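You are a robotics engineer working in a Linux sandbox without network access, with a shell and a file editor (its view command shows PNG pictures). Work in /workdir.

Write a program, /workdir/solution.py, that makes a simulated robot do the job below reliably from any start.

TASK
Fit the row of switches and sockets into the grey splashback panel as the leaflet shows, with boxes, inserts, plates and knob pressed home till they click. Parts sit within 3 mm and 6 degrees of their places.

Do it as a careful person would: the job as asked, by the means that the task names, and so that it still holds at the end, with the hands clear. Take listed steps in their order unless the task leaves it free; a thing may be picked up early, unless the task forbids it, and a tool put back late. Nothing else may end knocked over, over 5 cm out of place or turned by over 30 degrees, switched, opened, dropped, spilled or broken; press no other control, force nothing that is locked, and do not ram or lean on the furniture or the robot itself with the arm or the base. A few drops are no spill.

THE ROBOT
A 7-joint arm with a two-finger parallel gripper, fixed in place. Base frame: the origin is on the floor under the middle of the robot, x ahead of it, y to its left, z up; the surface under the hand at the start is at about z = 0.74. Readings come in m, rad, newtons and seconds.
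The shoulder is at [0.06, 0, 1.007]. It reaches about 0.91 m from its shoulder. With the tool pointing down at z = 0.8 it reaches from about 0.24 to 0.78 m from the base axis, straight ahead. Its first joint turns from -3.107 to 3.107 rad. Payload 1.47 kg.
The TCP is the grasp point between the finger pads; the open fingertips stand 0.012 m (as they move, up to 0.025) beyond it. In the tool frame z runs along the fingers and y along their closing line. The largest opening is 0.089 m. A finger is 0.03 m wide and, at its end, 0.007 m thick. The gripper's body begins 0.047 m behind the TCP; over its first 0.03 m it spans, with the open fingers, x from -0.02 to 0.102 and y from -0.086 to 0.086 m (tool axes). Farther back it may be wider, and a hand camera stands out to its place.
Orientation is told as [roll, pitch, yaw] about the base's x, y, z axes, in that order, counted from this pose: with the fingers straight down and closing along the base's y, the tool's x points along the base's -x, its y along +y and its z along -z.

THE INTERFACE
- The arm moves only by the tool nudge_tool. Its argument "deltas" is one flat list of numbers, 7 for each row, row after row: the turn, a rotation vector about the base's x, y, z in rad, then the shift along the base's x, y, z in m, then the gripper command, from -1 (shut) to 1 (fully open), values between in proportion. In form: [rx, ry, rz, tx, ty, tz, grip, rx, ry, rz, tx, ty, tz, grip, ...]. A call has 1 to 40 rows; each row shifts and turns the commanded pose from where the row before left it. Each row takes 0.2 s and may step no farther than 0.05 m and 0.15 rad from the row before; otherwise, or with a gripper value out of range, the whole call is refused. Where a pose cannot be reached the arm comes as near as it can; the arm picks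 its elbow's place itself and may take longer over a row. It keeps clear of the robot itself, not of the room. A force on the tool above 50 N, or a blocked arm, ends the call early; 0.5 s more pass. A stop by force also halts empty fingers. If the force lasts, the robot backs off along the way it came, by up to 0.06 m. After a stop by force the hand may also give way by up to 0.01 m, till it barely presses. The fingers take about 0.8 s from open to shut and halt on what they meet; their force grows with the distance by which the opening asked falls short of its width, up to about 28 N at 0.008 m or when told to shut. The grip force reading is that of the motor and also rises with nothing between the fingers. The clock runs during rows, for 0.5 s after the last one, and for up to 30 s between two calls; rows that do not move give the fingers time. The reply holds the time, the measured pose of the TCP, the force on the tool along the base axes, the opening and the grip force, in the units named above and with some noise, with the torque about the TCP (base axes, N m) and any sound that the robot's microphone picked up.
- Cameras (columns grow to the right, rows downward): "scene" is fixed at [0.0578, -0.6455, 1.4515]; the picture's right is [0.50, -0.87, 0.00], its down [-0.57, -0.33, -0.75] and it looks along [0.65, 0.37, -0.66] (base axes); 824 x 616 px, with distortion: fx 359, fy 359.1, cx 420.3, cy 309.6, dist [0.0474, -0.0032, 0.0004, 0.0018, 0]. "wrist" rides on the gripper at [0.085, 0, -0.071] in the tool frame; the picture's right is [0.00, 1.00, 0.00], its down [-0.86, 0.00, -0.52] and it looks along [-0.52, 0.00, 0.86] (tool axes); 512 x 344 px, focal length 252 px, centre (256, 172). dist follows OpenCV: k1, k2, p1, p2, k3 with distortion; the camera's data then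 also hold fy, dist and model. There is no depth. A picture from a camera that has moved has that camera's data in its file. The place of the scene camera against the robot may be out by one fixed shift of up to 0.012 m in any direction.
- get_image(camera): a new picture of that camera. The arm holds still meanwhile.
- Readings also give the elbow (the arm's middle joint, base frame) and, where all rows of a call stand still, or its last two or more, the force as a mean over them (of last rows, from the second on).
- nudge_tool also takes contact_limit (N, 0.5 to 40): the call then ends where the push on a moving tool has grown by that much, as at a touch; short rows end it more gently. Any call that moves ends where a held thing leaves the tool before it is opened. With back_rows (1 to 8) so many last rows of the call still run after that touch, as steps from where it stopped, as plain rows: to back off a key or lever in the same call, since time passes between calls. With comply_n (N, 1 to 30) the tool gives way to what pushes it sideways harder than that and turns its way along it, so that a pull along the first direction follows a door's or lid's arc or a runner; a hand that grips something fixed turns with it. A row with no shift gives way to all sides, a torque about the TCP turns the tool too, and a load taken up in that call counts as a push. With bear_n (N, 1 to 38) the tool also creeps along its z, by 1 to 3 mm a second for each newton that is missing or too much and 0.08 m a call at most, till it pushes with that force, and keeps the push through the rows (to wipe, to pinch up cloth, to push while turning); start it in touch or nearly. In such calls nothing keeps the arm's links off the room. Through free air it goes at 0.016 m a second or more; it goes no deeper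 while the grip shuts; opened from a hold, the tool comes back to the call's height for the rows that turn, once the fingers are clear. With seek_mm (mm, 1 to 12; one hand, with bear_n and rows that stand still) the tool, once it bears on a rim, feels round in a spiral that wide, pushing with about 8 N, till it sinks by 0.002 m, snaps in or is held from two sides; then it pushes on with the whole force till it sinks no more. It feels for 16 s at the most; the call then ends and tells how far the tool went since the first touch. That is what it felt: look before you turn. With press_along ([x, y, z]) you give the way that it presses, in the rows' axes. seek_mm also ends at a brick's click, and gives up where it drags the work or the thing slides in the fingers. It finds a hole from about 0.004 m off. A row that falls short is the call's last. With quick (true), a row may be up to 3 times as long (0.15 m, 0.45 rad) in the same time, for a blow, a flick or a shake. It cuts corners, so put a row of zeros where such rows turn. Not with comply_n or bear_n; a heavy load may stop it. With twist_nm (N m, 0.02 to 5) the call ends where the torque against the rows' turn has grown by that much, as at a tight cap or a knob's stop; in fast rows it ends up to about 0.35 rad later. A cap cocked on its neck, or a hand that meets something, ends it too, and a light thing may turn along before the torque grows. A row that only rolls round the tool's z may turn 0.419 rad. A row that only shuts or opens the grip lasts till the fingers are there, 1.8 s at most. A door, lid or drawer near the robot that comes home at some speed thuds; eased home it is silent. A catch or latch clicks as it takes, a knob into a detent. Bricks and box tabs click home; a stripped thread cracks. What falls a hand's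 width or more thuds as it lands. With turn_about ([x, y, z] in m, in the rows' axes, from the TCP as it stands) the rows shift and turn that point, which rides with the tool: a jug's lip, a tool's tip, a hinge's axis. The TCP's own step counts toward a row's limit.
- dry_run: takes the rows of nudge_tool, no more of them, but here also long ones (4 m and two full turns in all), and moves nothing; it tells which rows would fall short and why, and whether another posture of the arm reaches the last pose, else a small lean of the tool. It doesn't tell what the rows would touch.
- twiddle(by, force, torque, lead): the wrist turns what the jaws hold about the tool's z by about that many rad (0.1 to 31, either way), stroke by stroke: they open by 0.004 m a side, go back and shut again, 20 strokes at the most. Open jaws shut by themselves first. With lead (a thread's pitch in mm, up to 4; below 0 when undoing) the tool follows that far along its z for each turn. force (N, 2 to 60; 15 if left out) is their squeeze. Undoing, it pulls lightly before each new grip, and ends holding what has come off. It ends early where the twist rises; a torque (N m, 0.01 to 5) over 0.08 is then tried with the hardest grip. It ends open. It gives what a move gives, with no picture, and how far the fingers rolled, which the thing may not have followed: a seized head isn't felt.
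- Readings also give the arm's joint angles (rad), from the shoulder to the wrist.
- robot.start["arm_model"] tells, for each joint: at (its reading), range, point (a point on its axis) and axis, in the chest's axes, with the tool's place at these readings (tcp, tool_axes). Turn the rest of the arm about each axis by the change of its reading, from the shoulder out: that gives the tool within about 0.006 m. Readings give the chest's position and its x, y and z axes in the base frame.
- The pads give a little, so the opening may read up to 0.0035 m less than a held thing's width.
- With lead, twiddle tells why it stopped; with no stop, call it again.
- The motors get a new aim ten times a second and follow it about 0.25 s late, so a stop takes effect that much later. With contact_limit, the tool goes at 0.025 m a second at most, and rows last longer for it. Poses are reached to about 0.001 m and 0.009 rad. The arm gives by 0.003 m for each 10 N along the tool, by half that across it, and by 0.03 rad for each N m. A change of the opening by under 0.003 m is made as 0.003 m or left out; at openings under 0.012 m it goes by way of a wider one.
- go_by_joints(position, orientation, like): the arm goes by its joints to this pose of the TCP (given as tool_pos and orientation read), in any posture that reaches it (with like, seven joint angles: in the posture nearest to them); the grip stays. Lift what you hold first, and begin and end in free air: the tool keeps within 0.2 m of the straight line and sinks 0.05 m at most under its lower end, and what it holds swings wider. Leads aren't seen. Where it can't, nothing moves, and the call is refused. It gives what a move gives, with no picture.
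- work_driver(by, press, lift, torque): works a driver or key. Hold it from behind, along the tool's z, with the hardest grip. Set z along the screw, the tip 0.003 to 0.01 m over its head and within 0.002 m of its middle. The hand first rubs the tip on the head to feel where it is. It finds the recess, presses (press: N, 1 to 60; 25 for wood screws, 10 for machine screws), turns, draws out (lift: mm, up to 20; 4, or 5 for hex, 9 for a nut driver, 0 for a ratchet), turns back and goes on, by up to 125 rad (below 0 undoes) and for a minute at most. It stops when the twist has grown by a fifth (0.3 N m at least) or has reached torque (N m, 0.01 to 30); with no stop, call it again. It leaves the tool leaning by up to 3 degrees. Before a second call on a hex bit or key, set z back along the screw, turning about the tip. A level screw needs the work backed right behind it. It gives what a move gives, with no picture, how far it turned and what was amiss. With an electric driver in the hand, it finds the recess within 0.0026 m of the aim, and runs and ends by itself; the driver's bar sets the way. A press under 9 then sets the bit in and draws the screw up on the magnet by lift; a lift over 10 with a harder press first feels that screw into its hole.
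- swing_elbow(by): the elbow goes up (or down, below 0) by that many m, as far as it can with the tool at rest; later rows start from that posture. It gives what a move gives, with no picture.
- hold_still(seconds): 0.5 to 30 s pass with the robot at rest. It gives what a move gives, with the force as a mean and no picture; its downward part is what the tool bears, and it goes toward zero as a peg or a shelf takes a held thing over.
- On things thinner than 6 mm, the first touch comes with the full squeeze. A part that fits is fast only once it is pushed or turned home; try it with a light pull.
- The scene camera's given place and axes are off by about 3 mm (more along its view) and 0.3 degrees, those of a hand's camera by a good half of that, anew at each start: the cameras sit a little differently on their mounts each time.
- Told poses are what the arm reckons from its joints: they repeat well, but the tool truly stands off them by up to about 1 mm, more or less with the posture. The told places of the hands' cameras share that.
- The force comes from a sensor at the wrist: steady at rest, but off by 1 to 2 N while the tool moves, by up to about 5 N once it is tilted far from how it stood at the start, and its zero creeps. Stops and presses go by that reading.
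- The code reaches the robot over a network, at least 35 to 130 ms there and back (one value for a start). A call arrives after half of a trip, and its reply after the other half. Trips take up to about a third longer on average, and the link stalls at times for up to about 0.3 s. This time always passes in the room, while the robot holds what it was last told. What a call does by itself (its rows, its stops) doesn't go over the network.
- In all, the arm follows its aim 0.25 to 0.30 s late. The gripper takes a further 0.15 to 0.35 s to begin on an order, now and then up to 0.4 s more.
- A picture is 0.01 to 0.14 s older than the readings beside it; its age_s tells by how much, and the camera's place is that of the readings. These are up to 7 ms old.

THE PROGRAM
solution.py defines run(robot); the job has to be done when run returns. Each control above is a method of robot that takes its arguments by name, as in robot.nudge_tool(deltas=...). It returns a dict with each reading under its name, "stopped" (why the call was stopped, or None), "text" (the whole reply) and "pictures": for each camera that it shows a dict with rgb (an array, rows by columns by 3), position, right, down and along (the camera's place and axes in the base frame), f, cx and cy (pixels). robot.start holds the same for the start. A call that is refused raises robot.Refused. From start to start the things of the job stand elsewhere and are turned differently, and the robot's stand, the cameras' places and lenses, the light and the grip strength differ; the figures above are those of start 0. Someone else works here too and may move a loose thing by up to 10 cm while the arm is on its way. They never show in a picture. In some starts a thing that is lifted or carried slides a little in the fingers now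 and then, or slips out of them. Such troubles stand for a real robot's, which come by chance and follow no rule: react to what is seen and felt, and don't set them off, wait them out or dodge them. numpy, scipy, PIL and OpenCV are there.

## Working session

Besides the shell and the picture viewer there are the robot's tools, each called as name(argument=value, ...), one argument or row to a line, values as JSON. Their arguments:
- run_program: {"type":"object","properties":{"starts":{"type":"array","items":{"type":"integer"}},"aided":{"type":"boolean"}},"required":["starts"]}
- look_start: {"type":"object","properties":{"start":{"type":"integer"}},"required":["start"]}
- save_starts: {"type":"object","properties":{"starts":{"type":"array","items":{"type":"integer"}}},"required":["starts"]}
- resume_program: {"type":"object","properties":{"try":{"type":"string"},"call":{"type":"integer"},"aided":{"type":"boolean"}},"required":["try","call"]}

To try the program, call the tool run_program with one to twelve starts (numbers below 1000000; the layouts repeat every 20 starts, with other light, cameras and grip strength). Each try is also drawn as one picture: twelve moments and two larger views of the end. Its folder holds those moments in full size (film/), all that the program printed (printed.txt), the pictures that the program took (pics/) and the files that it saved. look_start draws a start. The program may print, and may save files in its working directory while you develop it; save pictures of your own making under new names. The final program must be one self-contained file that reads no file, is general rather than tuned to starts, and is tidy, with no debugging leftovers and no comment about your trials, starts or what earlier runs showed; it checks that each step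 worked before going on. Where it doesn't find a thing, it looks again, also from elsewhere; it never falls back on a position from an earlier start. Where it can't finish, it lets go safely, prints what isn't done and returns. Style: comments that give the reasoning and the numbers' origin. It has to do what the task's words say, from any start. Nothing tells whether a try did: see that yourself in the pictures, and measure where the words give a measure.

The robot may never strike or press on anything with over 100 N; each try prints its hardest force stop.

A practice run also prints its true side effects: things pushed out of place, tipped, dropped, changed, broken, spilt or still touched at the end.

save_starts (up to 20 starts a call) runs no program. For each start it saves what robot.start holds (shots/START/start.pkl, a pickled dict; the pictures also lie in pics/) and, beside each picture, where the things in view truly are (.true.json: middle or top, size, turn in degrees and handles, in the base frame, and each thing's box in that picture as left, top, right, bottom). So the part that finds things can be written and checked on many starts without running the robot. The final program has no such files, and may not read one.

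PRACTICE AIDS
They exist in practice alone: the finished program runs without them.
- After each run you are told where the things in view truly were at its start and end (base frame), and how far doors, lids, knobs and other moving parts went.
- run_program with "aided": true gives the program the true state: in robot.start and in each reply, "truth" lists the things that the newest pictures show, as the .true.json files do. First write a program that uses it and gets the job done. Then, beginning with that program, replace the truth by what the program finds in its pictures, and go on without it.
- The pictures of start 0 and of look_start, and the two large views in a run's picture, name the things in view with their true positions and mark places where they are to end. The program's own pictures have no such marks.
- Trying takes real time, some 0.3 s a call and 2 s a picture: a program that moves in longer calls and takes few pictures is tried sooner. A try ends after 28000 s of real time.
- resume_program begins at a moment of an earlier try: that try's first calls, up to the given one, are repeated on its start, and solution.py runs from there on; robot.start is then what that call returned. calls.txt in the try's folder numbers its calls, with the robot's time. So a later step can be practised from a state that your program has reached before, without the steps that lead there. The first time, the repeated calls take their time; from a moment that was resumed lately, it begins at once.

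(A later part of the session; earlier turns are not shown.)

```bash
cd /workdir && cat src/30_vision.py src/35_measure.py
```

```text
# ---------------------------------------------------------------------------------------------
# Seeing.  Colour only proposes places; a part counts as found where its outline fits the edges.
# ---------------------------------------------------------------------------------------------
BENCH_TINT = np.array([1.13, 1.0, 0.84])    # the bench's colour where the white parts are neutral


def sample(image, uv):
    flat = np.asarray(uv, np.float32).reshape(-1, 2)
    pad = np.zeros((512 - len(flat) % 512, 2), np.float32)  # remap wants a modest 2-D map
    out = cv2.remap(image, np.vstack([flat, pad]).reshape(-1, 512, 2), None, cv2.INTER_LINEAR,
                    borderMode=cv2.BORDER_CONSTANT)
    return out.reshape(-1, *image.shape[2:])[:len(flat)].reshape(np.shape(uv)[:-1] + image.shape[2:])


def bench_colour(rgb):
    """The median of the brownish pixels."""
    pixels = cv2.GaussianBlur(rgb.astype(np.float32), (0, 0), 1.5)[::3, ::3].reshape(-1, 3) + 1
    warmth = pixels[:, 0] / pixels[:, 2]
    brown = (warmth > 1.17) & (warmth < 1.8) & (pixels[:, 1] > 30) & (pixels[:, 1] > pixels[:, 2])
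    return np.median(pixels[brown] if brown.sum() > 200 else pixels, axis=0)


def screened(points, eye, screen):
    """Which of the points a thing hides from an eye above it."""
    rise = (screen.p[2] + screen.kind.height - points[..., 2]) / (eye[2] - points[..., 2])
    return (rise > 0) & np.any([screen.distance(points + (share * rise)[..., None] * (eye - points))
                                < 0.001 for share in (0.33, 0.66, 0.98)], axis=0)


class View:
    """A picture of the hand camera, with the camera's pose and the fingers masked out."""

    def __init__(self, picture, tool, opening, gains=1.0, mount=np.zeros(6)):
        self.picture = picture
        self.f = picture["f"]
        self.centre = np.array([picture["cx"], picture["cy"]]) - 0.5    # counted to pixel middles
        self.set_mount(mount)
        rgb = picture["rgb"].astype(np.float32) * np.float32(gains)
        self.rgb = cv2.GaussianBlur(rgb / np.float32(bench_colour(rgb)[1]), (0, 0), 0.7)
        self.level = cv2.GaussianBlur(self.rgb.mean(2), (0, 0), 3) + 0.15
        self.channels = cv2.split(cv2.GaussianBlur(self.rgb, (0, 0), 1.0) + 0.03)
        self.mixes = {}
        self.tool, self.opening, self.between_fingers = tool, opening, False
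        clear = np.zeros(rgb.shape[:2], np.uint8)
        clear[3:-3, 3:-3] = 1
        half, tip = opening / 2, tip_length(opening)
        pad = [(half, tip), (half + 0.007, tip), (half, tip - 0.04), (half + 0.015, tip - 0.04)]
        link = [(half - 0.002, tip - 0.038), (half + 0.015, tip - 0.038), (half + 0.04, -0.055),
                (max(half - 0.02, 0), -0.055)]
        for side in (-1, 1):
            for profile in (pad, link):
                corners = np.array([(x, side * y, z) for y, z in profile for x in (-0.015, 0.015)])
                uv = self.project(tool[0] + corners @ tool[1].T)
                cv2.fillConvexPoly(clear, cv2.convexHull(np.round(uv).astype(np.int32)), 0)
        self.clear = cv2.erode(clear, np.ones((7, 7), np.uint8)).astype(np.float32)

    def show_between_fingers(self):
        """For a held part: the camera looks between the pads, so they hide nothing there."""
        self.between_fingers = True

    def set_mount(self, mount):
        """Corrects the told pose by a shift and a turn in the camera's own axes."""
        axes = np.array([self.picture[k] for k in ("right", "down", "along")]).T
        self.at = self.picture["position"] + axes @ mount[:3]
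        self.axes = axes @ rot(mount[3:])

    def project(self, points):
        q = (points - self.at) @ self.axes
        return self.centre + self.f * q[..., :2] / np.maximum(q[..., 2:], 1e-3)

    def slopes(self, points):
        """Pixels moved per metre of each point's shift: an array (..., 2, 3)."""
        q = (points - self.at) @ self.axes
        depth = np.maximum(q[..., 2], 1e-3)[..., None, None]
        return self.f / depth * (self.axes.T[:2] - q[..., :2, None] / depth * self.axes.T[2])

    def sees(self, points, screens=()):
        seen = sample(self.clear, self.project(points)) > 0.9
        if self.between_fingers:
            q = (points - self.tool[0]) @ self.tool[1]
            seen |= (np.abs(q[..., 1]) < self.opening / 2 + 0.002) & (np.abs(q[..., 0]) < 0.03)
        for screen in screens:
            seen &= ~screened(points, self.at, screen)
        return seen

    def mix(self, weights):
        """A colour mix and its gradient, the latter relative to the brightness thereabouts."""
        if weights not in self.mixes:
            image = self.rgb @ np.float32(weights)
            soft = cv2.GaussianBlur(image, (0, 0), 0.9)
            gradient = np.dstack([cv2.Sobel(soft, -1, 1, 0), cv2.Sobel(soft, -1, 0, 1)])
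            self.mixes[weights] = image, gradient / (8 * self.level[..., None])
        return self.mixes[weights]

    def colour_class(self, name):
        """1 where a pixel has that colour.  The bounds lie about midway between the classes."""
        r, g, b = self.channels
        neutral = (b > 0.87 * r) & (b < 1.2 * r)
        found = {"orange": (r > 1.9 * g) & (b < 0.72 * g + 0.03),
                 "red": (r > 1.6 * g) & (b > 0.75 * g),
                 "blue": (b > 1.8 * r) & (b > 1.3 * g),
                 "green": (g > 1.35 * r) & (g > 1.15 * b),
                 "black": neutral & (g < 0.85),
                 "white": neutral & (g > 0.9),
                 "slate": (b > 1.12 * r) & (b < 1.7 * r)}[name]
        return found * self.clear

    def rim(self, thing, outline):
        """The outline as seen from here.  A wall that faces the camera shows its foot and, if it
        looks wide enough, its top; any other only its top.  Gives these points, their numbers
        on the outline and their outward normals in the picture."""
        tops, feet = thing.world(outline.tops), thing.world(outline.feet)
        normals = outline.normals @ thing.R.T
        sight = self.at - tops
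        facing = np.sum(normals * sight, 1)
        slopes = self.slopes(tops)
        along = np.einsum("nij,nj->ni", slopes, np.cross(thing.R[:, 2], normals))
        across = along[:, ::-1] * [1, -1] / np.linalg.norm(along, axis=1)[:, None]
        across *= np.sign(np.einsum("ni,nij,nj->n", across, slopes, normals))[:, None]
        width = np.einsum("ni,nij,nj->n", across, slopes, feet - tops)
        show_top, show_foot = (facing < 0) | (width > 3), facing > 0
        if outline.hole and np.isscalar(outline.half):      # at its sides the near rim hides it
            show_foot = facing > 0.5 * np.linalg.norm(sight[:, :2], axis=1)
        numbers = np.r_[np.flatnonzero(show_top), np.flatnonzero(show_foot)]
        return np.vstack([tops[show_top], feet[show_foot]]), numbers, across[numbers]

    def edges(self, thing, reach, screens=()):
        """For each visible outline point: the point, the pixels it moves outward per metre, the
        way to the nearest strong edge (within about `reach` pixels), that edge's strength and
        the point's number."""
        found = [(np.zeros((0, 3)), np.zeros((0, 3)), np.zeros(0), np.zeros(0), np.zeros(0))]
        steps = np.arange(-reach - 1.5, reach + 1.6, 0.5)
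        for i, outline in enumerate(thing.kind.outlines):
            points, numbers, across = self.rim(thing, outline)
            keep = self.sees(points, screens)
            if not keep.any():
                continue
            points, across = points[keep], across[keep]
            uv = self.project(points)
            grid = uv[:, None] + steps[None, :, None] * across[:, None]
            side = across[:, None, ::-1] * [1, -1]
            profile = sum(sample(self.mix(outline.mix)[0], grid + s * side) for s in (-1, 0, 1)) / 3
            drop = (profile[:, :-2] - profile[:, 2:]) / sample(self.level, uv)[:, None]
            inner = drop[:, 1:-1]
            peaks = (inner >= drop[:, :-2]) & (inner >= drop[:, 2:])
            k = np.argmax(inner * peaks * np.exp(-0.5 * (steps[2:-2] / reach) ** 2), axis=1)
            rows = np.arange(len(k))
            before, best, after = (drop[rows, k + j] for j in range(3))
            shift = 0.5 * (before - after) / np.minimum(before - 2 * best + after, -1e-6)
            found.append((points, np.einsum("ni,nij->nj", across, self.slopes(points)),
                          steps[2:-2][k] + 0.5 * np.clip(shift, -1, 1), best * peaks[rows, k],
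                          1000 * i + numbers[keep]))
        return [np.concatenate(column) for column in zip(*found)]

    def fit(self, thing, freedom=None, screens=(), reaches=(4, 3, 2, 1.5, 1.5)):
        """Moves the thing onto the edges.  `freedom` is how far it may plausibly be off along
        and about its own axes; by default it lies flat at its height."""
        if freedom is None:
            freedom = (0.01, 0.01, 0, 0, 0, 0 if thing.kind.round else 0.2)
        freedom, moved = np.array(freedom), np.zeros(6)
        for reach in reaches:
            points, slopes, gaps, strengths, numbers = self.edges(thing, reach, screens)
            A = np.c_[slopes @ thing.R, np.cross(points - thing.p, slopes) @ thing.R] * freedom
            step = robust_step(A, gaps, strengths, reach, moved)
            moved += step
            thing.p = thing.p + thing.R @ (freedom * step)[:3]
            thing.R = thing.R @ rot((freedom * step)[3:])
        good = (np.abs(gaps - A @ step) < 0.9) & (strengths > 0.025)
        thing.visible = len(set(numbers)) / sum(len(o.tops) for o in thing.kind.outlines)
        thing.match = (len(set(numbers[good])) / max(len(set(numbers)), 1)
                       * min(thing.visible / 0.6, 1))
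        return thing

    def likeness(self, thing, screens=()):
        """How well the thing's top shows its marks (a correlation), or else its plain colour."""
        face, top = thing.kind.face, thing.kind.outlines[0]
        if face is None:
            inside = (top.tops - top.middle) * [0.8, 0.8, 1]
            if np.max(top.half) > 0.1:
                inside = top.tops - 0.006 * top.normals
            points = thing.world(inside)
            points = points[self.sees(points, screens)]
            shown = sample(self.colour_class(thing.kind.colour), self.project(points))
            return shown.mean() if len(points) > 4 else 0.0
        points = thing.world(face.points)
        seen = self.sees(points, screens)
        if face.pattern[seen].sum() < 0.7 * face.pattern.sum():
            return 0.0
        uv = self.project(points[seen])
        both = np.c_[sample(self.mix(face.mix)[0], uv) / sample(self.level, uv).mean(),
                     face.pattern[seen]]
        shading = np.c_[face.points[seen, :2], np.ones(len(uv))]
        shown, pattern = (both - shading @ np.linalg.lstsq(shading, both, rcond=None)[0]).T
        return shown @ pattern / np.sqrt((shown @ shown + len(uv) * 0.01 ** 2) * (pattern @ pattern))

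    def place_near(self, kind, p, yaws, span, screens=()):
        """The best pose of a flat-lying part within `span` of p, by the gradient on its outline."""
        cell = max(1.3 * np.linalg.norm(p - self.at) / self.f, span / 14)
        shifts = ground_grid((0, 0), span, cell, 0.0).reshape(-1, 3)
        best, best_score = None, -np.inf
        for yaw in yaws:
            thing, score = Thing(kind, p, rot_z(yaw)), 0.0
            for outline in kind.outlines:
                points, _, across = self.rim(thing, outline)
                uv = self.project(points + shifts[:, None])
                gradient = sample(self.mix(outline.mix)[1], uv)
                drop = -np.sum(gradient * across, -1)
                vote = drop * np.abs(drop) / (np.sum(gradient ** 2, -1) + 0.03 ** 2)
                score = score + (vote * sample(self.clear, uv)) @ self.sees(points, screens)
            if score.max() > best_score:
                best, best_score = Thing(kind, p + shifts[score.argmax()], thing.R), score.max()
        return best

    def proposals(self, kind, centre, span, z, yaws):
        """Poses round `centre` where a patch of the kind's colour and shape lies, best first."""
        shape = kind.outlines[0]
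        cell = np.clip(np.max(shape.half) / 8, 0.002, 0.005)
        ground = ground_grid(centre, span, cell, z)
        uv = self.project(ground + shape.top * UP)
        patch, seen = sample(self.colour_class(kind.colour), uv), sample(self.clear, uv)
        around = ground_grid((0, 0), np.linalg.norm(shape.half) + 0.025, cell, 0.0)
        scores = []
        for yaw in yaws:
            gap = np.max([o.distance(around @ rot_z(yaw)) for o in kind.outlines
                          if o is shape or o.hole], axis=0)
            inside, outside = np.float32(gap < 0), np.float32((gap > 0.007) & (gap < 0.018))
            scores.append(cv2.filter2D(patch, -1, inside)
                          / np.maximum(cv2.filter2D(seen, -1, inside), 0.7 * inside.sum())
                          - 0.7 * cv2.filter2D(patch, -1, outside / outside.sum()))
        score = cv2.GaussianBlur(np.max(scores, 0), (0, 0), 1)
        peaks = (score > 0.3) & (score >= cv2.dilate(score, np.ones((11, 11), np.uint8)))
        best = np.argsort(-score[peaks])[:16]
        return zip(ground[peaks][best], yaws[np.argmax(scores, 0)[peaks][best]])

    def find(self, kinds, centre, span, z, screens=()):
        """The parts of these kinds, which share an outline, that lie flat at height z round
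        `centre`, best first."""
        shape = kinds[-1]
        step = 0.01 / np.max(shape.half)
        yaws = np.zeros(1) if shape.round else np.arange(0, shape.repeats, step)
        tries = [0.0] if shape.round else step * np.linspace(-1, 1, 9)
        things = []
        for p, yaw in self.proposals(shape, centre, span, z, yaws):
            rough = self.fit(self.place_near(shape, p, yaw + tries, 0.012, screens), screens=screens)
            if rough.match < 0.3:
                continue
            options = [Thing(kind, rough.p, rough.R @ rot_z(quarter * np.pi / 2)) for kind in kinds
                       for quarter in range(4 // kind.ways if kind.face else 1)]
            thing = self.fit(max(options, key=lambda t: self.likeness(t, screens)), screens=screens)
            thing.likeness = self.likeness(thing, screens)
            if thing.match > 0.4 and thing.likeness > 0.3:
                things.append(thing)
        things.sort(key=lambda t: -t.match)
        return [t for i, t in enumerate(things) if all(u.distance(t.p) > 0 for u in things[:i])]


def edge_weights(gaps, strengths, reach):
    """One over the variance (0.4 pixels each) for clear edges, less for faint and stray ones."""
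    return np.clip(strengths / 0.05, 0, 1) ** 2 / 0.4 ** 2 / (1 + (gaps / (0.35 * reach)) ** 2) ** 2


def robust_step(A, gaps, strengths, reach, so_far):
    """Reweighted least squares, for unknowns scaled to a spread of one about their start."""
    step = np.zeros(len(so_far))
    for _ in range(4):
        weighted = A.T * edge_weights(gaps - A @ step, strengths, reach)
        step = np.linalg.solve(weighted @ A + np.eye(len(step)), weighted @ gaps - so_far)
    return step


def find_panel(view):
    """The panel, with its x to the right as seen from the robot, or None."""
    for panel in view.find([PANEL], view.at, 0.45, TABLE):
        if panel.match > 0.55:
            if panel.local(SHOULDER)[1] > 0:
                panel.R = rot_z(np.pi) @ panel.R
            return panel
    return None


def find_leaflet(view, panel):
    """The leaflet behind the panel, or None.  It is where the picture is white just inside the
    sheet's foot and sides, and not just outside them."""
    white = cv2.GaussianBlur(view.colour_class("white"), (0, 0), 2)
    edge = np.array([(x, 0.0, 0.0) for x in np.linspace(-0.19, 0.19, 20)]
                    + [(x, y, 0.0) for x in (-0.21, 0.21) for y in np.linspace(0.02, 0.12, 5)])
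    inward = np.where(edge[:, 1:2] == 0, [0.0, 0.008, 0.0], edge * [-0.06, 0.0, 0.0])
    feet = panel.world([(x, y, 0.0) for x in np.arange(-0.25, 0.25, 0.01)
                        for y in np.arange(0.11, 0.34, 0.004)])
    best, best_score = None, 0.4
    for yaw in panel.yaw + np.arange(-0.3, 0.31, 0.025):
        R = rot_z(yaw) @ rot([LEAFLET_SLOPE, 0.0, 0.0])
        inside, outside = (sample(white, view.project(feet[:, None] + (edge + way * inward) @ R.T))
                           for way in (1, -1))
        score = (inside * (1 - outside)).mean(1)
        if score.max() > best_score:
            best, best_score = Thing(LEAFLET, feet[score.argmax()] + 0.15 * R[:, 1], R), score.max()
    return best


def calibrate(views, panel):
    """Fits the panel's place and the camera's mount to several views at once; gives the mount.
    The spreads are the told ones: 2 mm and 3 mrad for the mount, a little more for each pose.
    The last two unknowns take up the widening of the board's and the holes' edges by blur."""
    spread = np.r_[0.01, 0.01, 0.05, [0.002] * 3, [0.003] * 3,
                   np.tile([0.0003] * 3 + [0.0007] * 3, len(views)), 0.3, 0.5]
    total = np.zeros(len(spread))
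    for reach in (4, 3, 2, 1.5, 1.5):
        rows, gaps, strengths = [], [], []
        for i, view in enumerate(views):
            own = slice(9 + 6 * i, 15 + 6 * i)
            view.set_mount(total[3:9] + total[own])
            points, slopes, gap, strength, _ = view.edges(panel, reach)
            in_hole = np.abs(panel.local(points)[:, :2] / PANEL.half).max(1) < 0.9
            A = np.zeros((len(gap), len(spread)))
            A[:, :3] = np.c_[slopes[:, :2], np.cross(points - panel.p, slopes)[:, 2]]
            A[:, 3:9] = A[:, own] = -np.c_[slopes @ view.axes,
                                           np.cross(points - view.at, slopes) @ view.axes]
            A[:, -2:] = np.c_[~in_hole, in_hole]
            rows.append(A * spread)
            gaps.append(gap - A[:, -2:] @ total[-2:])
            strengths.append(np.minimum(strength, 0.028))   # neighbouring points share errors
        step = spread * robust_step(np.vstack(rows), np.concatenate(gaps),
                                    np.concatenate(strengths), reach, total / spread)
        total += step
        panel.p, panel.R = panel.p + at_height(step, 0.0), rot_z(step[2]) @ panel.R
    return total[3:9]
```

```bash
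cd /workdir && cat src/40_bench.py src/50_handle.py
```

```text
# ---------------------------------------------------------------------------------------------
# The bench: what lies where, and how to move the hand over it.
# ---------------------------------------------------------------------------------------------
GROUPS = [[BOX], *[[kind] for kind in INSERTS], [FRAME], PLATES, [KNOB]]    # by shared outline


class Bench:
    def __init__(self, robot):
        self.robot, self.arm = robot, Arm(robot)
        self.gains, self.mount = 1.0, np.zeros(6)
        self.panel = self.leaflet = self.ground = None
        self.loose, self.fitted = [], []
        self.held = None                # the part in the fingers, in the tool's axes,
        self.hold = 0.0                 # and the opening at which they halted on it
        self.surveys = 0

    def look(self):
        picture = self.robot.get_image(camera="wrist")["pictures"]["wrist"]
        return View(picture, (self.arm.p, self.arm.R), self.arm.opening, self.gains, self.mount)

    def look_down(self, az, r):
        """A picture from 0.36 m above the bench; this lean turns the camera straight down."""
        self.travel(*from_polar(np.array([az, r, TABLE + 0.3, 0.0, -0.5, 0.0])))
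        return self.look()

    def still_wanted(self, kind):
        return (4 if kind is BOX else 1) - sum(thing.kind is kind for thing in self.fitted)

    def candidates(self, kind):
        return sorted((t for t in self.loose if t.kind is kind), key=lambda t: -t.score)

    def obstacles(self, but=None):
        """All that stands on the bench; of doubtful sightings only as many as there are parts."""
        loose = [thing for group in GROUPS for kind in group
                 for thing in self.candidates(kind)[:self.still_wanted(kind)]]
        return [thing for thing in [self.panel, self.leaflet, *self.fitted, *loose]
                if thing is not None and thing is not but]

    def clearance(self, points, obstacles):
        return min(thing.distance(points).min() for thing in obstacles)

    def body(self):
        points = hand_points(self.arm.opening)
        return points if self.held is None else np.vstack([points, self.held.corners()])

    def route(self, p, R, bulge):
        """Poses along an arc to p, R, drawn in by `bulge`, each as low as clears what is under
        it.  An empty hand stays above all loose parts, in case one has been moved."""
        start, end, body = to_polar(*self.arm.aim), to_polar(p, R), self.body()
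        change = np.abs(end - start)
        length = np.hypot(change[0] * max(start[1], end[1]), change[1]) + 2 * bulge
        turn = np.linalg.norm(change[3:5]) + abs((end - start)[[0, 5]].sum())
        n = int(max(length / (0.035 if self.held is None else 0.02), turn / 0.13)) + 1
        stations = np.linspace(start, end, n + 1)
        stations[:, 1] -= bulge * np.sin(np.linspace(0, np.pi, n + 1))
        poses = [from_polar(c) for c in stations]
        points = np.array([q + body @ axes.T for q, axes in poses])
        floor = np.full(points.shape[:2], TABLE + (0.075 if self.held is None else 0.045))
        for thing in self.obstacles(but=self.leaflet):
            near = flat_distance(thing.local(points), thing.kind.half) < 0.03
            floor[near] = np.maximum(floor[near], thing.p[2] + thing.kind.height + 0.012)
        heights = stations[:, 2] + np.maximum((floor - points[..., 2]).max(1), 0)
        apart = np.abs(np.subtract.outer(np.arange(n + 1), np.arange(n + 1)))
        heights = (heights - 0.015 * apart).max(1)          # climb ahead of what is high
        return [(at_height(q, z), axes) for (q, axes), z in zip(poses, heights)]

    def travel(self, p, R):
        """Up, over and down to p, R, keeping off the leaflet."""
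        body = self.body()

        def room(route):
            points = np.array([q + body @ axes.T for q, axes in route[1:-1] or route])
            return self.leaflet.distance(points).min() if self.leaflet else 1.0

        routes = [self.route(p, R, 0.0)]
        for bulge in (0.03, 0.07, 0.12):
            if room(routes[-1]) < 0.015:
                routes.append(self.route(p, R, bulge))
        arrived = self.arm.follow(max(routes, key=room) + [(p, R)])
        self.check_hold()
        if not arrived:
            raise Trouble("the arm was stopped on its way")

    def check_hold(self):
        if self.held is not None and abs(self.arm.opening - self.hold) > 0.0055:
            thing, self.held = self.held.moved(self.arm.p, self.arm.R), None
            raise Dropped(thing)

    def measure_panel(self):
        """Finds the panel and the leaflet, and calibrates the camera on the panel."""
        arm = self.arm
        arm.line(at_height(arm.p, max(arm.p[2], TABLE + 0.32)))
        ahead = azimuth(arm.p)
        arm.unwind(at_height(SHOULDER + 0.45 * unit(ahead), TABLE + 0.32))
        colours = []
        for r, turn in product((0.52, 0.62), (0.0, -0.4, 0.4, -0.8, 0.8, -1.2, 1.2, -1.6, 1.6)):
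            picture = self.look_down(ahead + turn, r).picture
            colours.append(bench_colour(picture["rgb"]))
            self.gains = BENCH_TINT / np.median([c / c[1] for c in colours], axis=0)
            self.panel = find_panel(View(picture, (arm.p, arm.R), arm.opening, self.gains))
            if self.panel:
                break
        else:
            raise Trouble("the panel is not to be seen")
        for r in (0.55, 0.62, 0.68):
            view = self.look_down(azimuth(self.panel.p), r)
            panel = self.panel = find_panel(view) or self.panel
            self.leaflet = find_leaflet(view, panel)
            if self.leaflet:
                break

        # Views from three sides part the mount's errors from the panel's place; one that leans
        # and one from nearer by part its shift from its turn.
        back, views = panel.yaw + np.pi / 2, []
        for turn, lean, distance in ((0.0, 0.35, 0.25), (1.57, 0.0, 0.27), (0.0, 0.0, 0.27),
                                     (-1.57, 0.0, 0.27), (0.0, 0.0, 0.2)):
            R = tool_axes(back + turn, lean)
            p = panel.p + PANEL_HEIGHT * UP - R @ (distance * CAMERA_ALONG + CAMERA_AT)
            if reachable(p, R):
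                self.travel(p, R)
                views.append(self.look())

        # A light touch on the board gives its height as the arm reckons it.
        arm.set_opening(0.0)
        self.travel(panel.world([0.0, -0.052, PANEL_HEIGHT + 0.012 + tip_length(0.0)]),
                    tool_axes(back))
        if arm.feel_down(0.02) or abs(arm.tip_height - TABLE - PANEL_HEIGHT) > 0.005:
            raise Trouble("the panel is not where it was seen")
        panel.p[2] = arm.tip_height - PANEL_HEIGHT
        arm.rise(0.02)
        self.mount = calibrate(views, panel)

    def survey(self):
        """Looks over the whole bench, each time from other places."""
        self.arm.set_opening(MAX_OPENING)
        turns = azimuth(self.panel.p) + 0.42 * np.arange(-2, 3) + (0, 0.2, -0.2)[self.surveys % 3]
        near = (0.5, 0.44, 0.55)[self.surveys % 3]
        self.surveys += 1
        for r, azimuths in ((near, turns), (0.66, turns[::-1])):
            for az in azimuths:
                view = self.look_down(az, r)
                self.notice(view, view.at, 0.36)
        if self.ground is None:         # wherever a part has lain there is bench to put one on
            self.ground = Delaunay(np.vstack([t.corners() if t is self.panel else t.p
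                                              for t in self.obstacles(but=self.leaflet)])[:, :2])

    def notice(self, view, centre, span):
        """Brings the list of loose parts up to date round `centre`; gives those seen now."""
        seen = [thing for group in GROUPS if any(map(self.still_wanted, group))
                for thing in view.find(group, centre, span, self.panel.p[2], [self.panel])
                if self.still_wanted(thing.kind) and thing.score > 0.35
                and not (self.leaflet and self.leaflet.distance(thing.p) < 0)]
        for old in self.loose:
            # What is not found again where it should be in plain sight becomes doubtful.
            if (np.abs(old.p - centre)[:2].max() < span - 0.04
                    and view.sees(old.corners() + old.kind.height * UP, [self.panel]).all()):
                old.match *= 0.6
        for thing in sorted(seen, key=lambda t: -t.score):
            clash = [old for old in self.loose
                     if min(old.distance(thing.p), thing.distance(old.p)) < 0.005]
            if all(old.score < thing.score + 0.3 * (old.kind is thing.kind) for old in clash):
                self.loose = [old for old in self.loose if old not in clash] + [thing]
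        self.loose = [thing for thing in self.loose if thing.score > 0.15]
        return [thing for thing in seen if thing in self.loose]


# ---------------------------------------------------------------------------------------------
# Gripping.  A part is fitted from an upright grip.  One that lies out of reach of that, or too
# near something else, is first taken with a leaning or off-centre grip and laid on a free spot.
# ---------------------------------------------------------------------------------------------
HOVER = 0.09                # the last look at a part is from this far above its grip
Grasp = namedtuple("Grasp", "p R opening upright inside")


class Handler(Bench):
    def fitting_axes(self, held, goal):
        """The tool's axes that bring a held part to `goal`, the least twisted of those in reach."""
        if held.kind.round:
            level = rot(np.cross(held.R[:, 2], -UP))        # undoes a tilt in the fingers
            options = [tool_axes(self.panel.yaw + np.pi / 2) @ level]
        else:
            options = [goal.R @ rot_z(2 * np.pi * way / held.kind.ways) @ held.R.T
                       for way in range(held.kind.ways)]
        options = [(abs(to_polar(goal.p, R)[5]), R) for R in options]
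        twist, R = min(options, key=lambda option: option[0])
        return R if twist < TWIST_LIMIT - 0.3 else None

    def grip_pose(self, thing, heading, lean, shift):
        """Where the pads cover the part's middle (moved by `shift`) with their lowest corner at
        the height that the kind allows."""
        kind, R = thing.kind, tool_axes(heading, lean)
        low = kind.fit.tips if lean == 0 or kind in INSERTS else kind.fit.tips / 2 + 0.001
        depth, slope = kind.outlines[0].top - low, np.tan(abs(lean)) + 1e-6
        inward = (min(depth / slope, 0.03 * np.cos(lean)) - depth * slope) / 2
        side = 1.0 if lean >= 0 else -1.0
        corner = thing.p + (shift - side * inward) * unit(heading) + low * UP
        return corner - R @ [-side * 0.015, 0.0, tip_length(kind.fit.width)], R

    def plan_grasp(self, thing, goal):
        """The best free grip on a part that is to go to `goal`, or None."""
        kind, width = thing.kind, thing.kind.fit.width
        obstacles = [o for o in self.obstacles(but=thing) if o.distance(thing.p) < 0.2]
        if kind.round:
            headings, skews, shifts = azimuth(thing.p) + np.arange(-11, 12) / 4, [0.0], [0.0, 0.007]
        else:
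            headings = thing.yaw + np.arange(np.pi / 2, 2.4 * np.pi, kind.repeats)
            skews, shifts = [0.0, 0.15, -0.15, 0.3, -0.3], [0.0, 0.007, 0.014]
        shifts = shifts + [-shift for shift in shifts[1:]]
        for upright in (True, False):
            best, least, inside = None, np.inf, upright and kind is BOX
            openings = [BOX_ENTRY] if inside else [width + 0.016, width + 0.008]
            hands = [hand_points(BOX_HOLD if inside else opening) for opening in openings]
            for heading, skew, lean, shift in product(
                    headings, [0.0] if upright else skews,
                    [0.0] if upright else np.arange(-7, 8) * 0.14, [0.0] if inside else shifts):
                p, R = self.grip_pose(thing, heading + skew, lean, shift)
                if inside:
                    p = thing.p + (kind.fit.pad + tip_length(BOX_ENTRY)) * UP
                cost = (2 * abs(lean) + 4 * abs(skew) + 60 * abs(shift)
                        + 0.2 * abs(to_polar(p, R)[5]))
                if cost > least or not (reachable(p, R) and reachable(p + 0.07 * UP, R)):
                    continue
                if upright:
                    fitting = self.fitting_axes(thing.seen_from(p, R), goal)
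                    if fitting is None or abs(shift) > 0.01:
                        continue
                    cost += 0.2 * abs(to_polar(goal.p, fitting)[5])
                # The part should not be hidden behind the panel in the last look at it.
                cost += 1.5 * np.mean(screened(thing.corners(), p + HOVER * UP + R @ CAMERA_AT,
                                               self.panel))
                for opening, hand in zip(openings, hands):
                    points = p + hand @ R.T
                    room = min([0.012] + [o.distance(points).min() for o in obstacles])
                    total = cost + 120 * (0.012 - room) + 75 * (openings[0] - opening)
                    if room > 0.002 and points[-40:, 2].min() > TABLE + 0.012 and total < least:
                        best, least = Grasp(p, R, opening, upright, inside), total
            if best:
                return best
        return None

    def approach(self, thing, goal):
        """Goes over a part and looks at it again, until the grip suits what is seen.  Gives the
        part and the grip, or None if it is not there."""
        grasp = self.plan_grasp(thing, goal)
        for _ in range(4):
            if grasp is None:
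                raise Trouble(f"there is no room to grip the {thing.kind.name}")
            self.arm.set_opening(MAX_OPENING)
            self.travel(grasp.p + HOVER * UP, grasp.R)
            seen = [t for t in self.notice(self.look(), thing.p, 0.16) if t.kind is thing.kind]
            if not seen:
                self.loose = [t for t in self.loose if t is not thing]
                return None
            thing = max(seen, key=lambda t: t.score - 3 * np.linalg.norm(t.p - thing.p))
            last, grasp = grasp, self.plan_grasp(thing, goal)
            if grasp and thing.score > 0.55 and np.linalg.norm(grasp.p - last.p) < 0.03:
                return thing, grasp
        self.loose.remove(thing)
        return None

    def grip(self, thing, grasp):
        """Lowers the fingers round or into the part, moves them onto it and checks the hold."""
        arm, name = self.arm, thing.kind.name
        width, asked = (BOX_HOLD, BOX_SPREAD) if grasp.inside else (thing.kind.fit.width, 0.0)
        arm.set_opening(grasp.opening)
        self.travel(grasp.p + 0.055 * UP, grasp.R)
        if arm.line(grasp.p + 0.003 * grasp.inside * UP, step=0.005, contact_limit=6.0):
            if grasp.inside:
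                arm.feel_down(0.006, step=0.002)
        if arm.p[2] > grasp.p[2] + 0.002:
            arm.rise(0.05)
            raise Trouble(f"the fingers met something on their way to the {name}")
        arm.set_opening(asked)
        if abs(arm.opening - width) > 0.005:
            arm.set_opening(grasp.opening if grasp.inside else max(grasp.opening, arm.opening + 0.006))
            arm.rise(0.05)
            raise Trouble(f"the fingers did not take the {name} as they should")
        self.loose = [t for t in self.loose if t is not thing]
        # The fingers centre the part and square it up.
        held = thing.seen_from(arm.p, arm.R)
        held.p[1] = 0.0
        if grasp.inside:
            held.p[0] = 0.0
        if not thing.kind.round:
            askew = wrap(thing.yaw - np.arctan2(arm.R[1, 1], arm.R[0, 1]), np.pi / 2)
            held.R = arm.R.T @ rot_z(-askew) @ thing.R
        self.held, self.hold = held, arm.opening

    def let_go(self):
        """Takes the fingers off the part and lifts them; gives the part."""
        arm = self.arm
        thing, self.held = self.held.moved(arm.p, arm.R), None
        inside = thing.kind is BOX and self.hold < 0.05
        arm.set_opening(BOX_ENTRY if inside else min(arm.opening + 0.008, MAX_OPENING))
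        arm.rise(0.045 if inside else 0.03, step=0.01)
        return thing

    def lay_aside(self):
        """Lays the held part on the nearest spot with room round it for an upright grip."""
        arm, thing = self.arm, self.held.moved(self.arm.p, self.arm.R)
        obstacles, stance = self.obstacles(), to_polar(*arm.aim)
        spots = ground_grid(self.panel.p, 0.7, 0.02, self.panel.p[2]).reshape(-1, 3)
        reach = np.linalg.norm((spots - SHOULDER)[:, :2], axis=1)
        room = np.min([o.distance(spots) for o in obstacles], 0) - np.max(thing.kind.half)
        cost = np.linalg.norm(spots - thing.p, axis=1) - 8 * np.minimum(room, 0.055)
        usable = (self.ground.find_simplex(spots[:, :2]) >= 0) & (reach < 0.69) & (room > 0.01)
        for spot in spots[usable][np.argsort(cost[usable])]:
            R = rot_z(azimuth(spot) - stance[0]) @ arm.aim[1]
            p = spot - R @ self.held.p
            if reachable(p, R) and self.clearance(p + self.body() @ R.T, obstacles) > 0.008:
                break
        else:
            raise Trouble(f"there is no free spot for the {thing.kind.name}")
        self.travel(p + 0.012 * UP, R)
        arm.feel_down(0.016, limit=3.0)
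        self.check_hold()
        thing = self.let_go()
        thing = Thing(thing.kind, at_height(thing.p, spot[2]), rot_z(thing.yaw))
        thing.match = thing.likeness = thing.visible = 1.0
        self.loose.append(thing)

    def fetch(self, goal):
        """Ends with a part of the goal's kind in an upright grip."""
        surveys = 0
        for _ in range(12):
            candidates = self.candidates(goal.kind)
            if not candidates:
                if surveys == 2:
                    break
                surveys += 1
                self.survey()
                continue
            # Of the boxes, take the one nearest to the robot: that makes room for the others.
            sure = candidates[:self.still_wanted(goal.kind)]
            found = self.approach(min(sure, key=lambda t: radius(t.p) - t.score), goal)
            if found:
                self.grip(*found)
                if found[1].upright:
                    return
                self.lay_aside()
        raise Missing(f"the {goal.kind.name} is not to be found")
```

```bash
cd /workdir && cat src/55_cavity.py src/60_fit.py
```

```text
# ---------------------------------------------------------------------------------------------
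# A plate may lie under the board, between the battens.  The open hand does not pass a hole, so
# the shut fingers drag the plate against the far batten and tip it up there, like a coin in a
# corner, till its edge stands in the hole and can be pinched.  Poses are told in the hole's
# cross-section: y toward that batten, z up from the bench, lean of the fingertips toward it.
# ---------------------------------------------------------------------------------------------
BATTEN = 0.047              # from the row's middle to a batten's inner face
FINGER = 0.007              # a fingertip's thickness
SCOPE = 0.014               # how far shut fingers on a plate can go from the hole's middle


def raised_edge(angle, thickness):
    """The middle of the free edge of a plate that is tipped up in the batten's corner."""
    along, across = np.array([-np.cos(angle), np.sin(angle)]), np.array([np.sin(angle), np.cos(angle)])
    return [BATTEN - thickness * np.sin(angle), 0.0] + 0.055 * along + thickness / 2 * across


class Retriever(Handler):
    def hole_pose(self, hole, point, lean, aside=0.0):
        """The pose with the spot `aside` from the fingertips' middle, toward the batten, at y, z."""
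        R = tool_axes(hole.yaw, lean, hole.yaw + np.pi / 2)
        return hole.world([0.0, *point]) + aside * R[:, 1] - tip_length(0.0) * R[:, 2], R

    def drag(self, hole, thing, shift, turn):
        """Drags a part by its top, from as near its middle as the hole allows."""
        arm, q = self.arm, hole.local(thing.p)[:2]
        start = np.clip(np.clip(q, -SCOPE - shift, SCOPE - shift), -SCOPE, SCOPE)
        shift = np.clip(start + shift, -SCOPE, SCOPE) - start
        self.travel(hole.world([*start, 0.075 + tip_length(0.0)]),
                    tool_axes(hole.yaw + np.pi / 2 - turn / 2))
        arm.feel_down(0.065, step=0.005) and arm.feel_down(0.005)
        if abs(arm.tip_height - thing.p[2] - 0.012) < 0.006:
            n = int(np.linalg.norm(shift) / 0.003) + 2
            arm.bear([np.zeros(6)] * 2 + [np.r_[turn * UP, hole.R[:, :2] @ shift] / n] * n, 4.0)
        arm.rise(0.065, step=0.02)

    def tip_up(self, hole, thickness):
        """Tips the plate up by its near edge; tells whether it still stands against the fingers."""
        arm = self.arm

        def on_edge(angle):
            # The fingers start leaning away, to pass the rim, and end nearly along the plate.
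            return self.hole_pose(hole, raised_edge(angle, thickness), 0.73 * angle - 0.14, FINGER)

        def inward(angle):
            return hole.R @ [0.0, np.cos(angle), -np.sin(angle)]

        self.travel(*self.hole_pose(hole, (0.0, 0.08), -0.14))
        arm.follow([self.hole_pose(hole, (-0.013, 0.04), -0.14),
                    self.hole_pose(hole, (-0.021, 0.024), -0.14)], step=0.012)
        for y, step in ((-0.021, 0.003), (-0.0165, 0.001)):
            arm.line(*self.hole_pose(hole, (y, thickness - 0.0045), -0.14), step=step,
                     contact_limit=4.0)
        arm.feel_down(0.006, step=0.001)    # a shoulder of the finger lands on the plate's top
        if arm.tip_height > hole.p[2] + thickness - 0.003:
            return False
        # Near 30 degrees the plate starts to slide on the batten and rattles off a light push:
        # that stretch is passed briskly.  Angles are in degrees here.
        for first, last, rows, force in ((0, 0, 4, 16), (0, 18, 9, 16), (18, 38, 6, 16), (38, 49, 6, 5)):
            angles = np.radians(np.linspace(first, last, rows + 1))
            poses = [on_edge(angle) for angle in angles]
            if not arm.bear([np.r_[turn_between(a[1], b[1]), b[0] - a[0]]
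                             for a, b in zip(poses, poses[1:])], force,
                            inward(max(angles.mean() - 0.1, 0.0))):
                return False
            corner = hole.local(arm.p + arm.R @ [0.0, -FINGER, tip_length(0.0)])[1:]
            gap = min(np.linalg.norm(corner - raised_edge(a, thickness)) for a in np.arange(0, 1.2, 0.01))
            log('   arc', last, corner * 1e3, gap * 1e3, hole.R.T @ arm.force)
            if gap > 0.004:
                return False
        return True

    def pinch(self, hole, thickness):
        """From the tipped-up plate to a pinch on its faces; tells whether that holds it.  The far
        finger stays on the edge while the near one swings in under it, 4 mm deep.  Opening wider
        then takes the far finger off, and the plate falls onto the near one."""
        arm, foot = self.arm, np.array([BATTEN - 0.77 * thickness, 0.0])
        arm.set_opening(0.014); _st(self, 'opened')
        arm.resync(); _st(self, 'synced')
        # 0.7 rad is as far as the hand can lean over the board.
        arm.follow([self.hole_pose(hole, foot + (-0.0291, 0.0440), 0.7),
                    self.hole_pose(hole, foot + (-0.0227, 0.0470), 0.7)], step=0.003); _st(self, 'leaned')
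        arm.set_opening(0.026); _st(self, 'released')
        arm.set_opening(thickness + 0.007)
        arm.line(*self.hole_pose(hole, foot + (-0.0258, 0.0422), 0.52), step=0.003); _st(self, 'back')
        arm.line(arm.aim[0] + 0.008 * arm.aim[1][:, 2], step=0.002, contact_limit=4.0); _st(self, 'advanced')
        arm.set_opening(0.0); _st(self, 'closed')
        return abs(arm.opening - thickness) < 0.004


# ---------------------------------------------------------------------------------------------
# Fitting.
# ---------------------------------------------------------------------------------------------
# The leaflet's steps in order, with each part's place in the row from left to right.
STEPS = [*[(BOX, x) for x in SLOTS], *zip(INSERTS, SLOTS), (FRAME, 0.0), *zip(PLATES, SLOTS),
         (KNOB, SLOTS[1])]


class Fitter(Retriever):
    def measure_held(self, goal):
        """Looks at the part in the fingers, in front of the row so that it stands out."""
        arm, kind = self.arm, self.held.kind
        held = Thing(CLOSE_UP.get(kind, kind), self.held.p, self.held.R)
        R = self.fitting_axes(held, goal)
        self.travel(goal.world([0.0, -0.09, 0.1 - kind.fit.seat]) - R @ held.p, R)
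        view = self.look()
        view.show_between_fingers()

        def fitted(guess, shifts, turns, reaches):
            freedom = np.r_[np.abs(held.R.T) @ shifts, np.abs(held.R.T) @ turns]
            return view.fit(guess.moved(arm.p, arm.R), freedom, reaches=reaches)

        # Mostly it sits as it was gripped; else it has slid along the pads or turned between them.
        best = fitted(held, [0.0015, 0.0003, 0.0003], [0.005] * 3, (5, 4, 2.5, 1.5, 1.5))
        enough, pivot = best.match + 0.15, tip_length(arm.opening) * UP
        for slid, pitch in product((0.0, 0.004), (0.0, 0.12, -0.12)):
            if best.match > 0.72:
                break
            guess = Thing(held.kind, held.p + slid * UP - pivot, held.R).moved(pivot, rot([0, pitch, 0]))
            thing = fitted(guess, [0.002, 0.0004, 0.0015], [0.01, 0.04, 0.01], (9, 6, 4, 2.5, 1.5, 1.5))
            if thing.match > max(best.match, enough):
                best = thing
        log('  match', best.match, enough - 0.15)
        if best.match > 0.45:
            self.held = Thing(kind, best.p, best.R).seen_from(arm.p, arm.R)
        return best.match > 0.45

    def lower_in(self, goal, spread):
        """Lowers the held part into its place; tells whether it went in.  The clearances are
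        about 0.5 mm, and a push sideways would tip the part or unseat the one below.  So where
        it lands on the rim it is lifted and tried, lightly, at the next spot of a spiral."""
        arm, fit = self.arm, goal.kind.fit
        R = self.fitting_axes(self.held, goal)
        seated = goal.p - R @ self.held.p
        above = seated + (fit.rim + 0.002 - fit.seat) * UP

        def level():
            return arm.p[2] - seated[2] + fit.seat

        self.travel(above, R)
        arm.settle(above, R)
        for n in range(1, 8):
            # After a touch the arm aims at where it was pushed to: going on follows a chamfer.
            before = np.inf
            while fit.release + 0.001 < level() < before - 0.0007:
                before = level()
                if before > fit.rim - 0.008:
                    arm.feel_down(before - max(fit.release, fit.rim - 0.01), step=0.001)
                else:
                    arm.feel_down(before - fit.release, limit=5.0, step=0.002)
                self.check_hold()
                log('   try', n, (goal.local(self.held.moved(arm.p, arm.R).p) + fit.seat * UP) * 1e3, turn_between(R, arm.R)[2] * 1e3)
            if level() < fit.caught:
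                return True
            arm.follow([(at_height(arm.p, above[2]), arm.R),
                        (above + spread * np.sqrt(n / 6) * unit(2.4 * n), R)], step=0.01)
        arm.rise(0.01)
        return False

    def touch(self, pad, high):
        """Feels how far the face under the fingertips stands above `pad`.  A part that stands
        more than `high` has caught on an edge: it is rubbed about until it drops."""
        arm = self.arm
        arm.feel_down(arm.tip_height - pad[2] + 0.005, step=0.001 if self.held else 0.003)
        for radius in (0.002, 0.003, 0.0045):
            log('  touch', (arm.tip_height - pad[2]) * 1e3)
            if arm.tip_height - pad[2] < high:
                break
            arm.rub(radius)
        return arm.tip_height - pad[2]

    def press_home(self, goal):
        """Presses on the part's middle, harder step by step, until it has clicked and so has
        anything under it that came loose.  Gives how high it then stands above its seat, and
        whether that is home: unlatched, a part stands 1.3 mm higher."""
        arm, fit = self.arm, goal.kind.fit
        wanted, before = sum(thing.kind is not FRAME for thing in {*self.fitted, goal}), arm.clicks
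        pad = goal.world([0.0, 0.0, fit.pad])
        clear = goal.p[2] + goal.kind.height + 0.012
        if self.held is None:           # in a held box the fingertips are on its floor already
            arm.rise(max(clear - arm.tip_height, 0.0))
            arm.set_opening(fit.spread)
            arm.follow([(at_height(pad, arm.p[2]), arm.aim[1]),
                        (pad + (0.012 + tip_length(fit.spread)) * UP, arm.aim[1])], step=0.01)
        proud = self.touch(pad, 0.005 if self.held else 0.003)
        if -0.003 < proud < 0.008:
            proud = arm.press((22.0, 30.0, 38.0), lambda: arm.clicks >= wanted) - pad[2]
        log('  proud', proud * 1e3, arm.clicks, wanted)
        if self.held is None:
            arm.rise(max(clear - arm.tip_height, 0.0))
        return proud, abs(proud) < (0.002 if arm.clicks >= min(wanted, before + 1) else 0.0006)

    def settle_frame(self, goal):
        """The frame has no catch: it drops over the inserts' metal plates, or else rests 4 mm
        higher on them.  Feels its ends in turn; tells whether both are down."""
        arm, down = self.arm, []
        arm.set_opening(0.0)
        for x in (-0.141, 0.141) * 3:
            pad = goal.world([x, 0.0, FRAME.height])
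            self.travel(pad + (0.016 + tip_length(0.0)) * UP, tool_axes(goal.yaw + np.pi / 2))
            down.append(abs(self.touch(pad, 0.0014)) < 0.0014)
            arm.rise(0.015)
            if down[-2:] == [True, True]:
                return True
        return False

    def take_back(self, goal, proud):
        """Lifts a part that has not gone home off its place, to start afresh with it."""
        thing = Thing(goal.kind, goal.p + proud * UP, goal.R)
        heading = np.arctan2(self.arm.R[1, 0], self.arm.R[0, 0])
        p, R = self.grip_pose(thing, heading, 0.0, 0.0)
        self.grip(thing, Grasp(p, R, goal.kind.fit.width + 0.009, True, False))
        self.arm.rise(0.02, step=0.004)

    def fit_part(self, goal):
        kind = goal.kind
        self.fetch(goal)
        # A part may slide in the fingers at any time, so it is measured anew for each search.
        for spread in (0.001, 0.0014, 0.002):
            if kind is not BOX:
                self.measure_held(goal)
            if self.lower_in(goal, spread):
                break
        else:
            raise Trouble(f"the {kind.name} does not go in")
        if kind is not BOX:
            self.let_go()
        if kind is FRAME:
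            if not self.settle_frame(goal):
                raise Missing("the frame is high")
        else:
            for _ in range(2):
                proud, home = self.press_home(goal)
                if home:
                    break
            else:
                if self.held is None:
                    self.take_back(goal, proud)
                raise Trouble(f"the {kind.name} did not click home")
            if self.held:
                self.let_go()
        self.fitted.append(goal)

    def do_job(self):
        """Gives the names of the parts that could not be fitted."""
        if self.panel is None:
            self.measure_panel()
            self.survey()
        for kind, x in STEPS[len(self.fitted):]:
            goal = Thing(kind, self.panel.world([x, 0.0, kind.fit.seat]), self.panel.R)
            for _ in range(6):
                try:
                    if self.held:
                        self.lay_aside()
                    self.fit_part(goal)
                    break
                except Missing as trouble:
                    print(trouble)
                    return
                except Dropped as drop:
                    print(drop)
                    self.arm.rise(0.03)
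                    self.arm.set_opening(MAX_OPENING)
                    view = self.look_down(azimuth(drop.thing.p), radius(drop.thing.p))
                    self.notice(view, drop.thing.p, 0.2)
                    log('DROP at', self.panel.local(drop.thing.p) * 1e3, _err(drop.thing))
                except Trouble as trouble:
                    print(trouble)
            else:
                return


def run(robot):
    fitter = Fitter(robot)
    try:
        fitter.do_job()
    except Trouble as trouble:
        print(trouble)
    fitter.arm.set_opening(MAX_OPENING)
    fitter.look_down(azimuth(fitter.panel.p), radius(fitter.panel.p))
```

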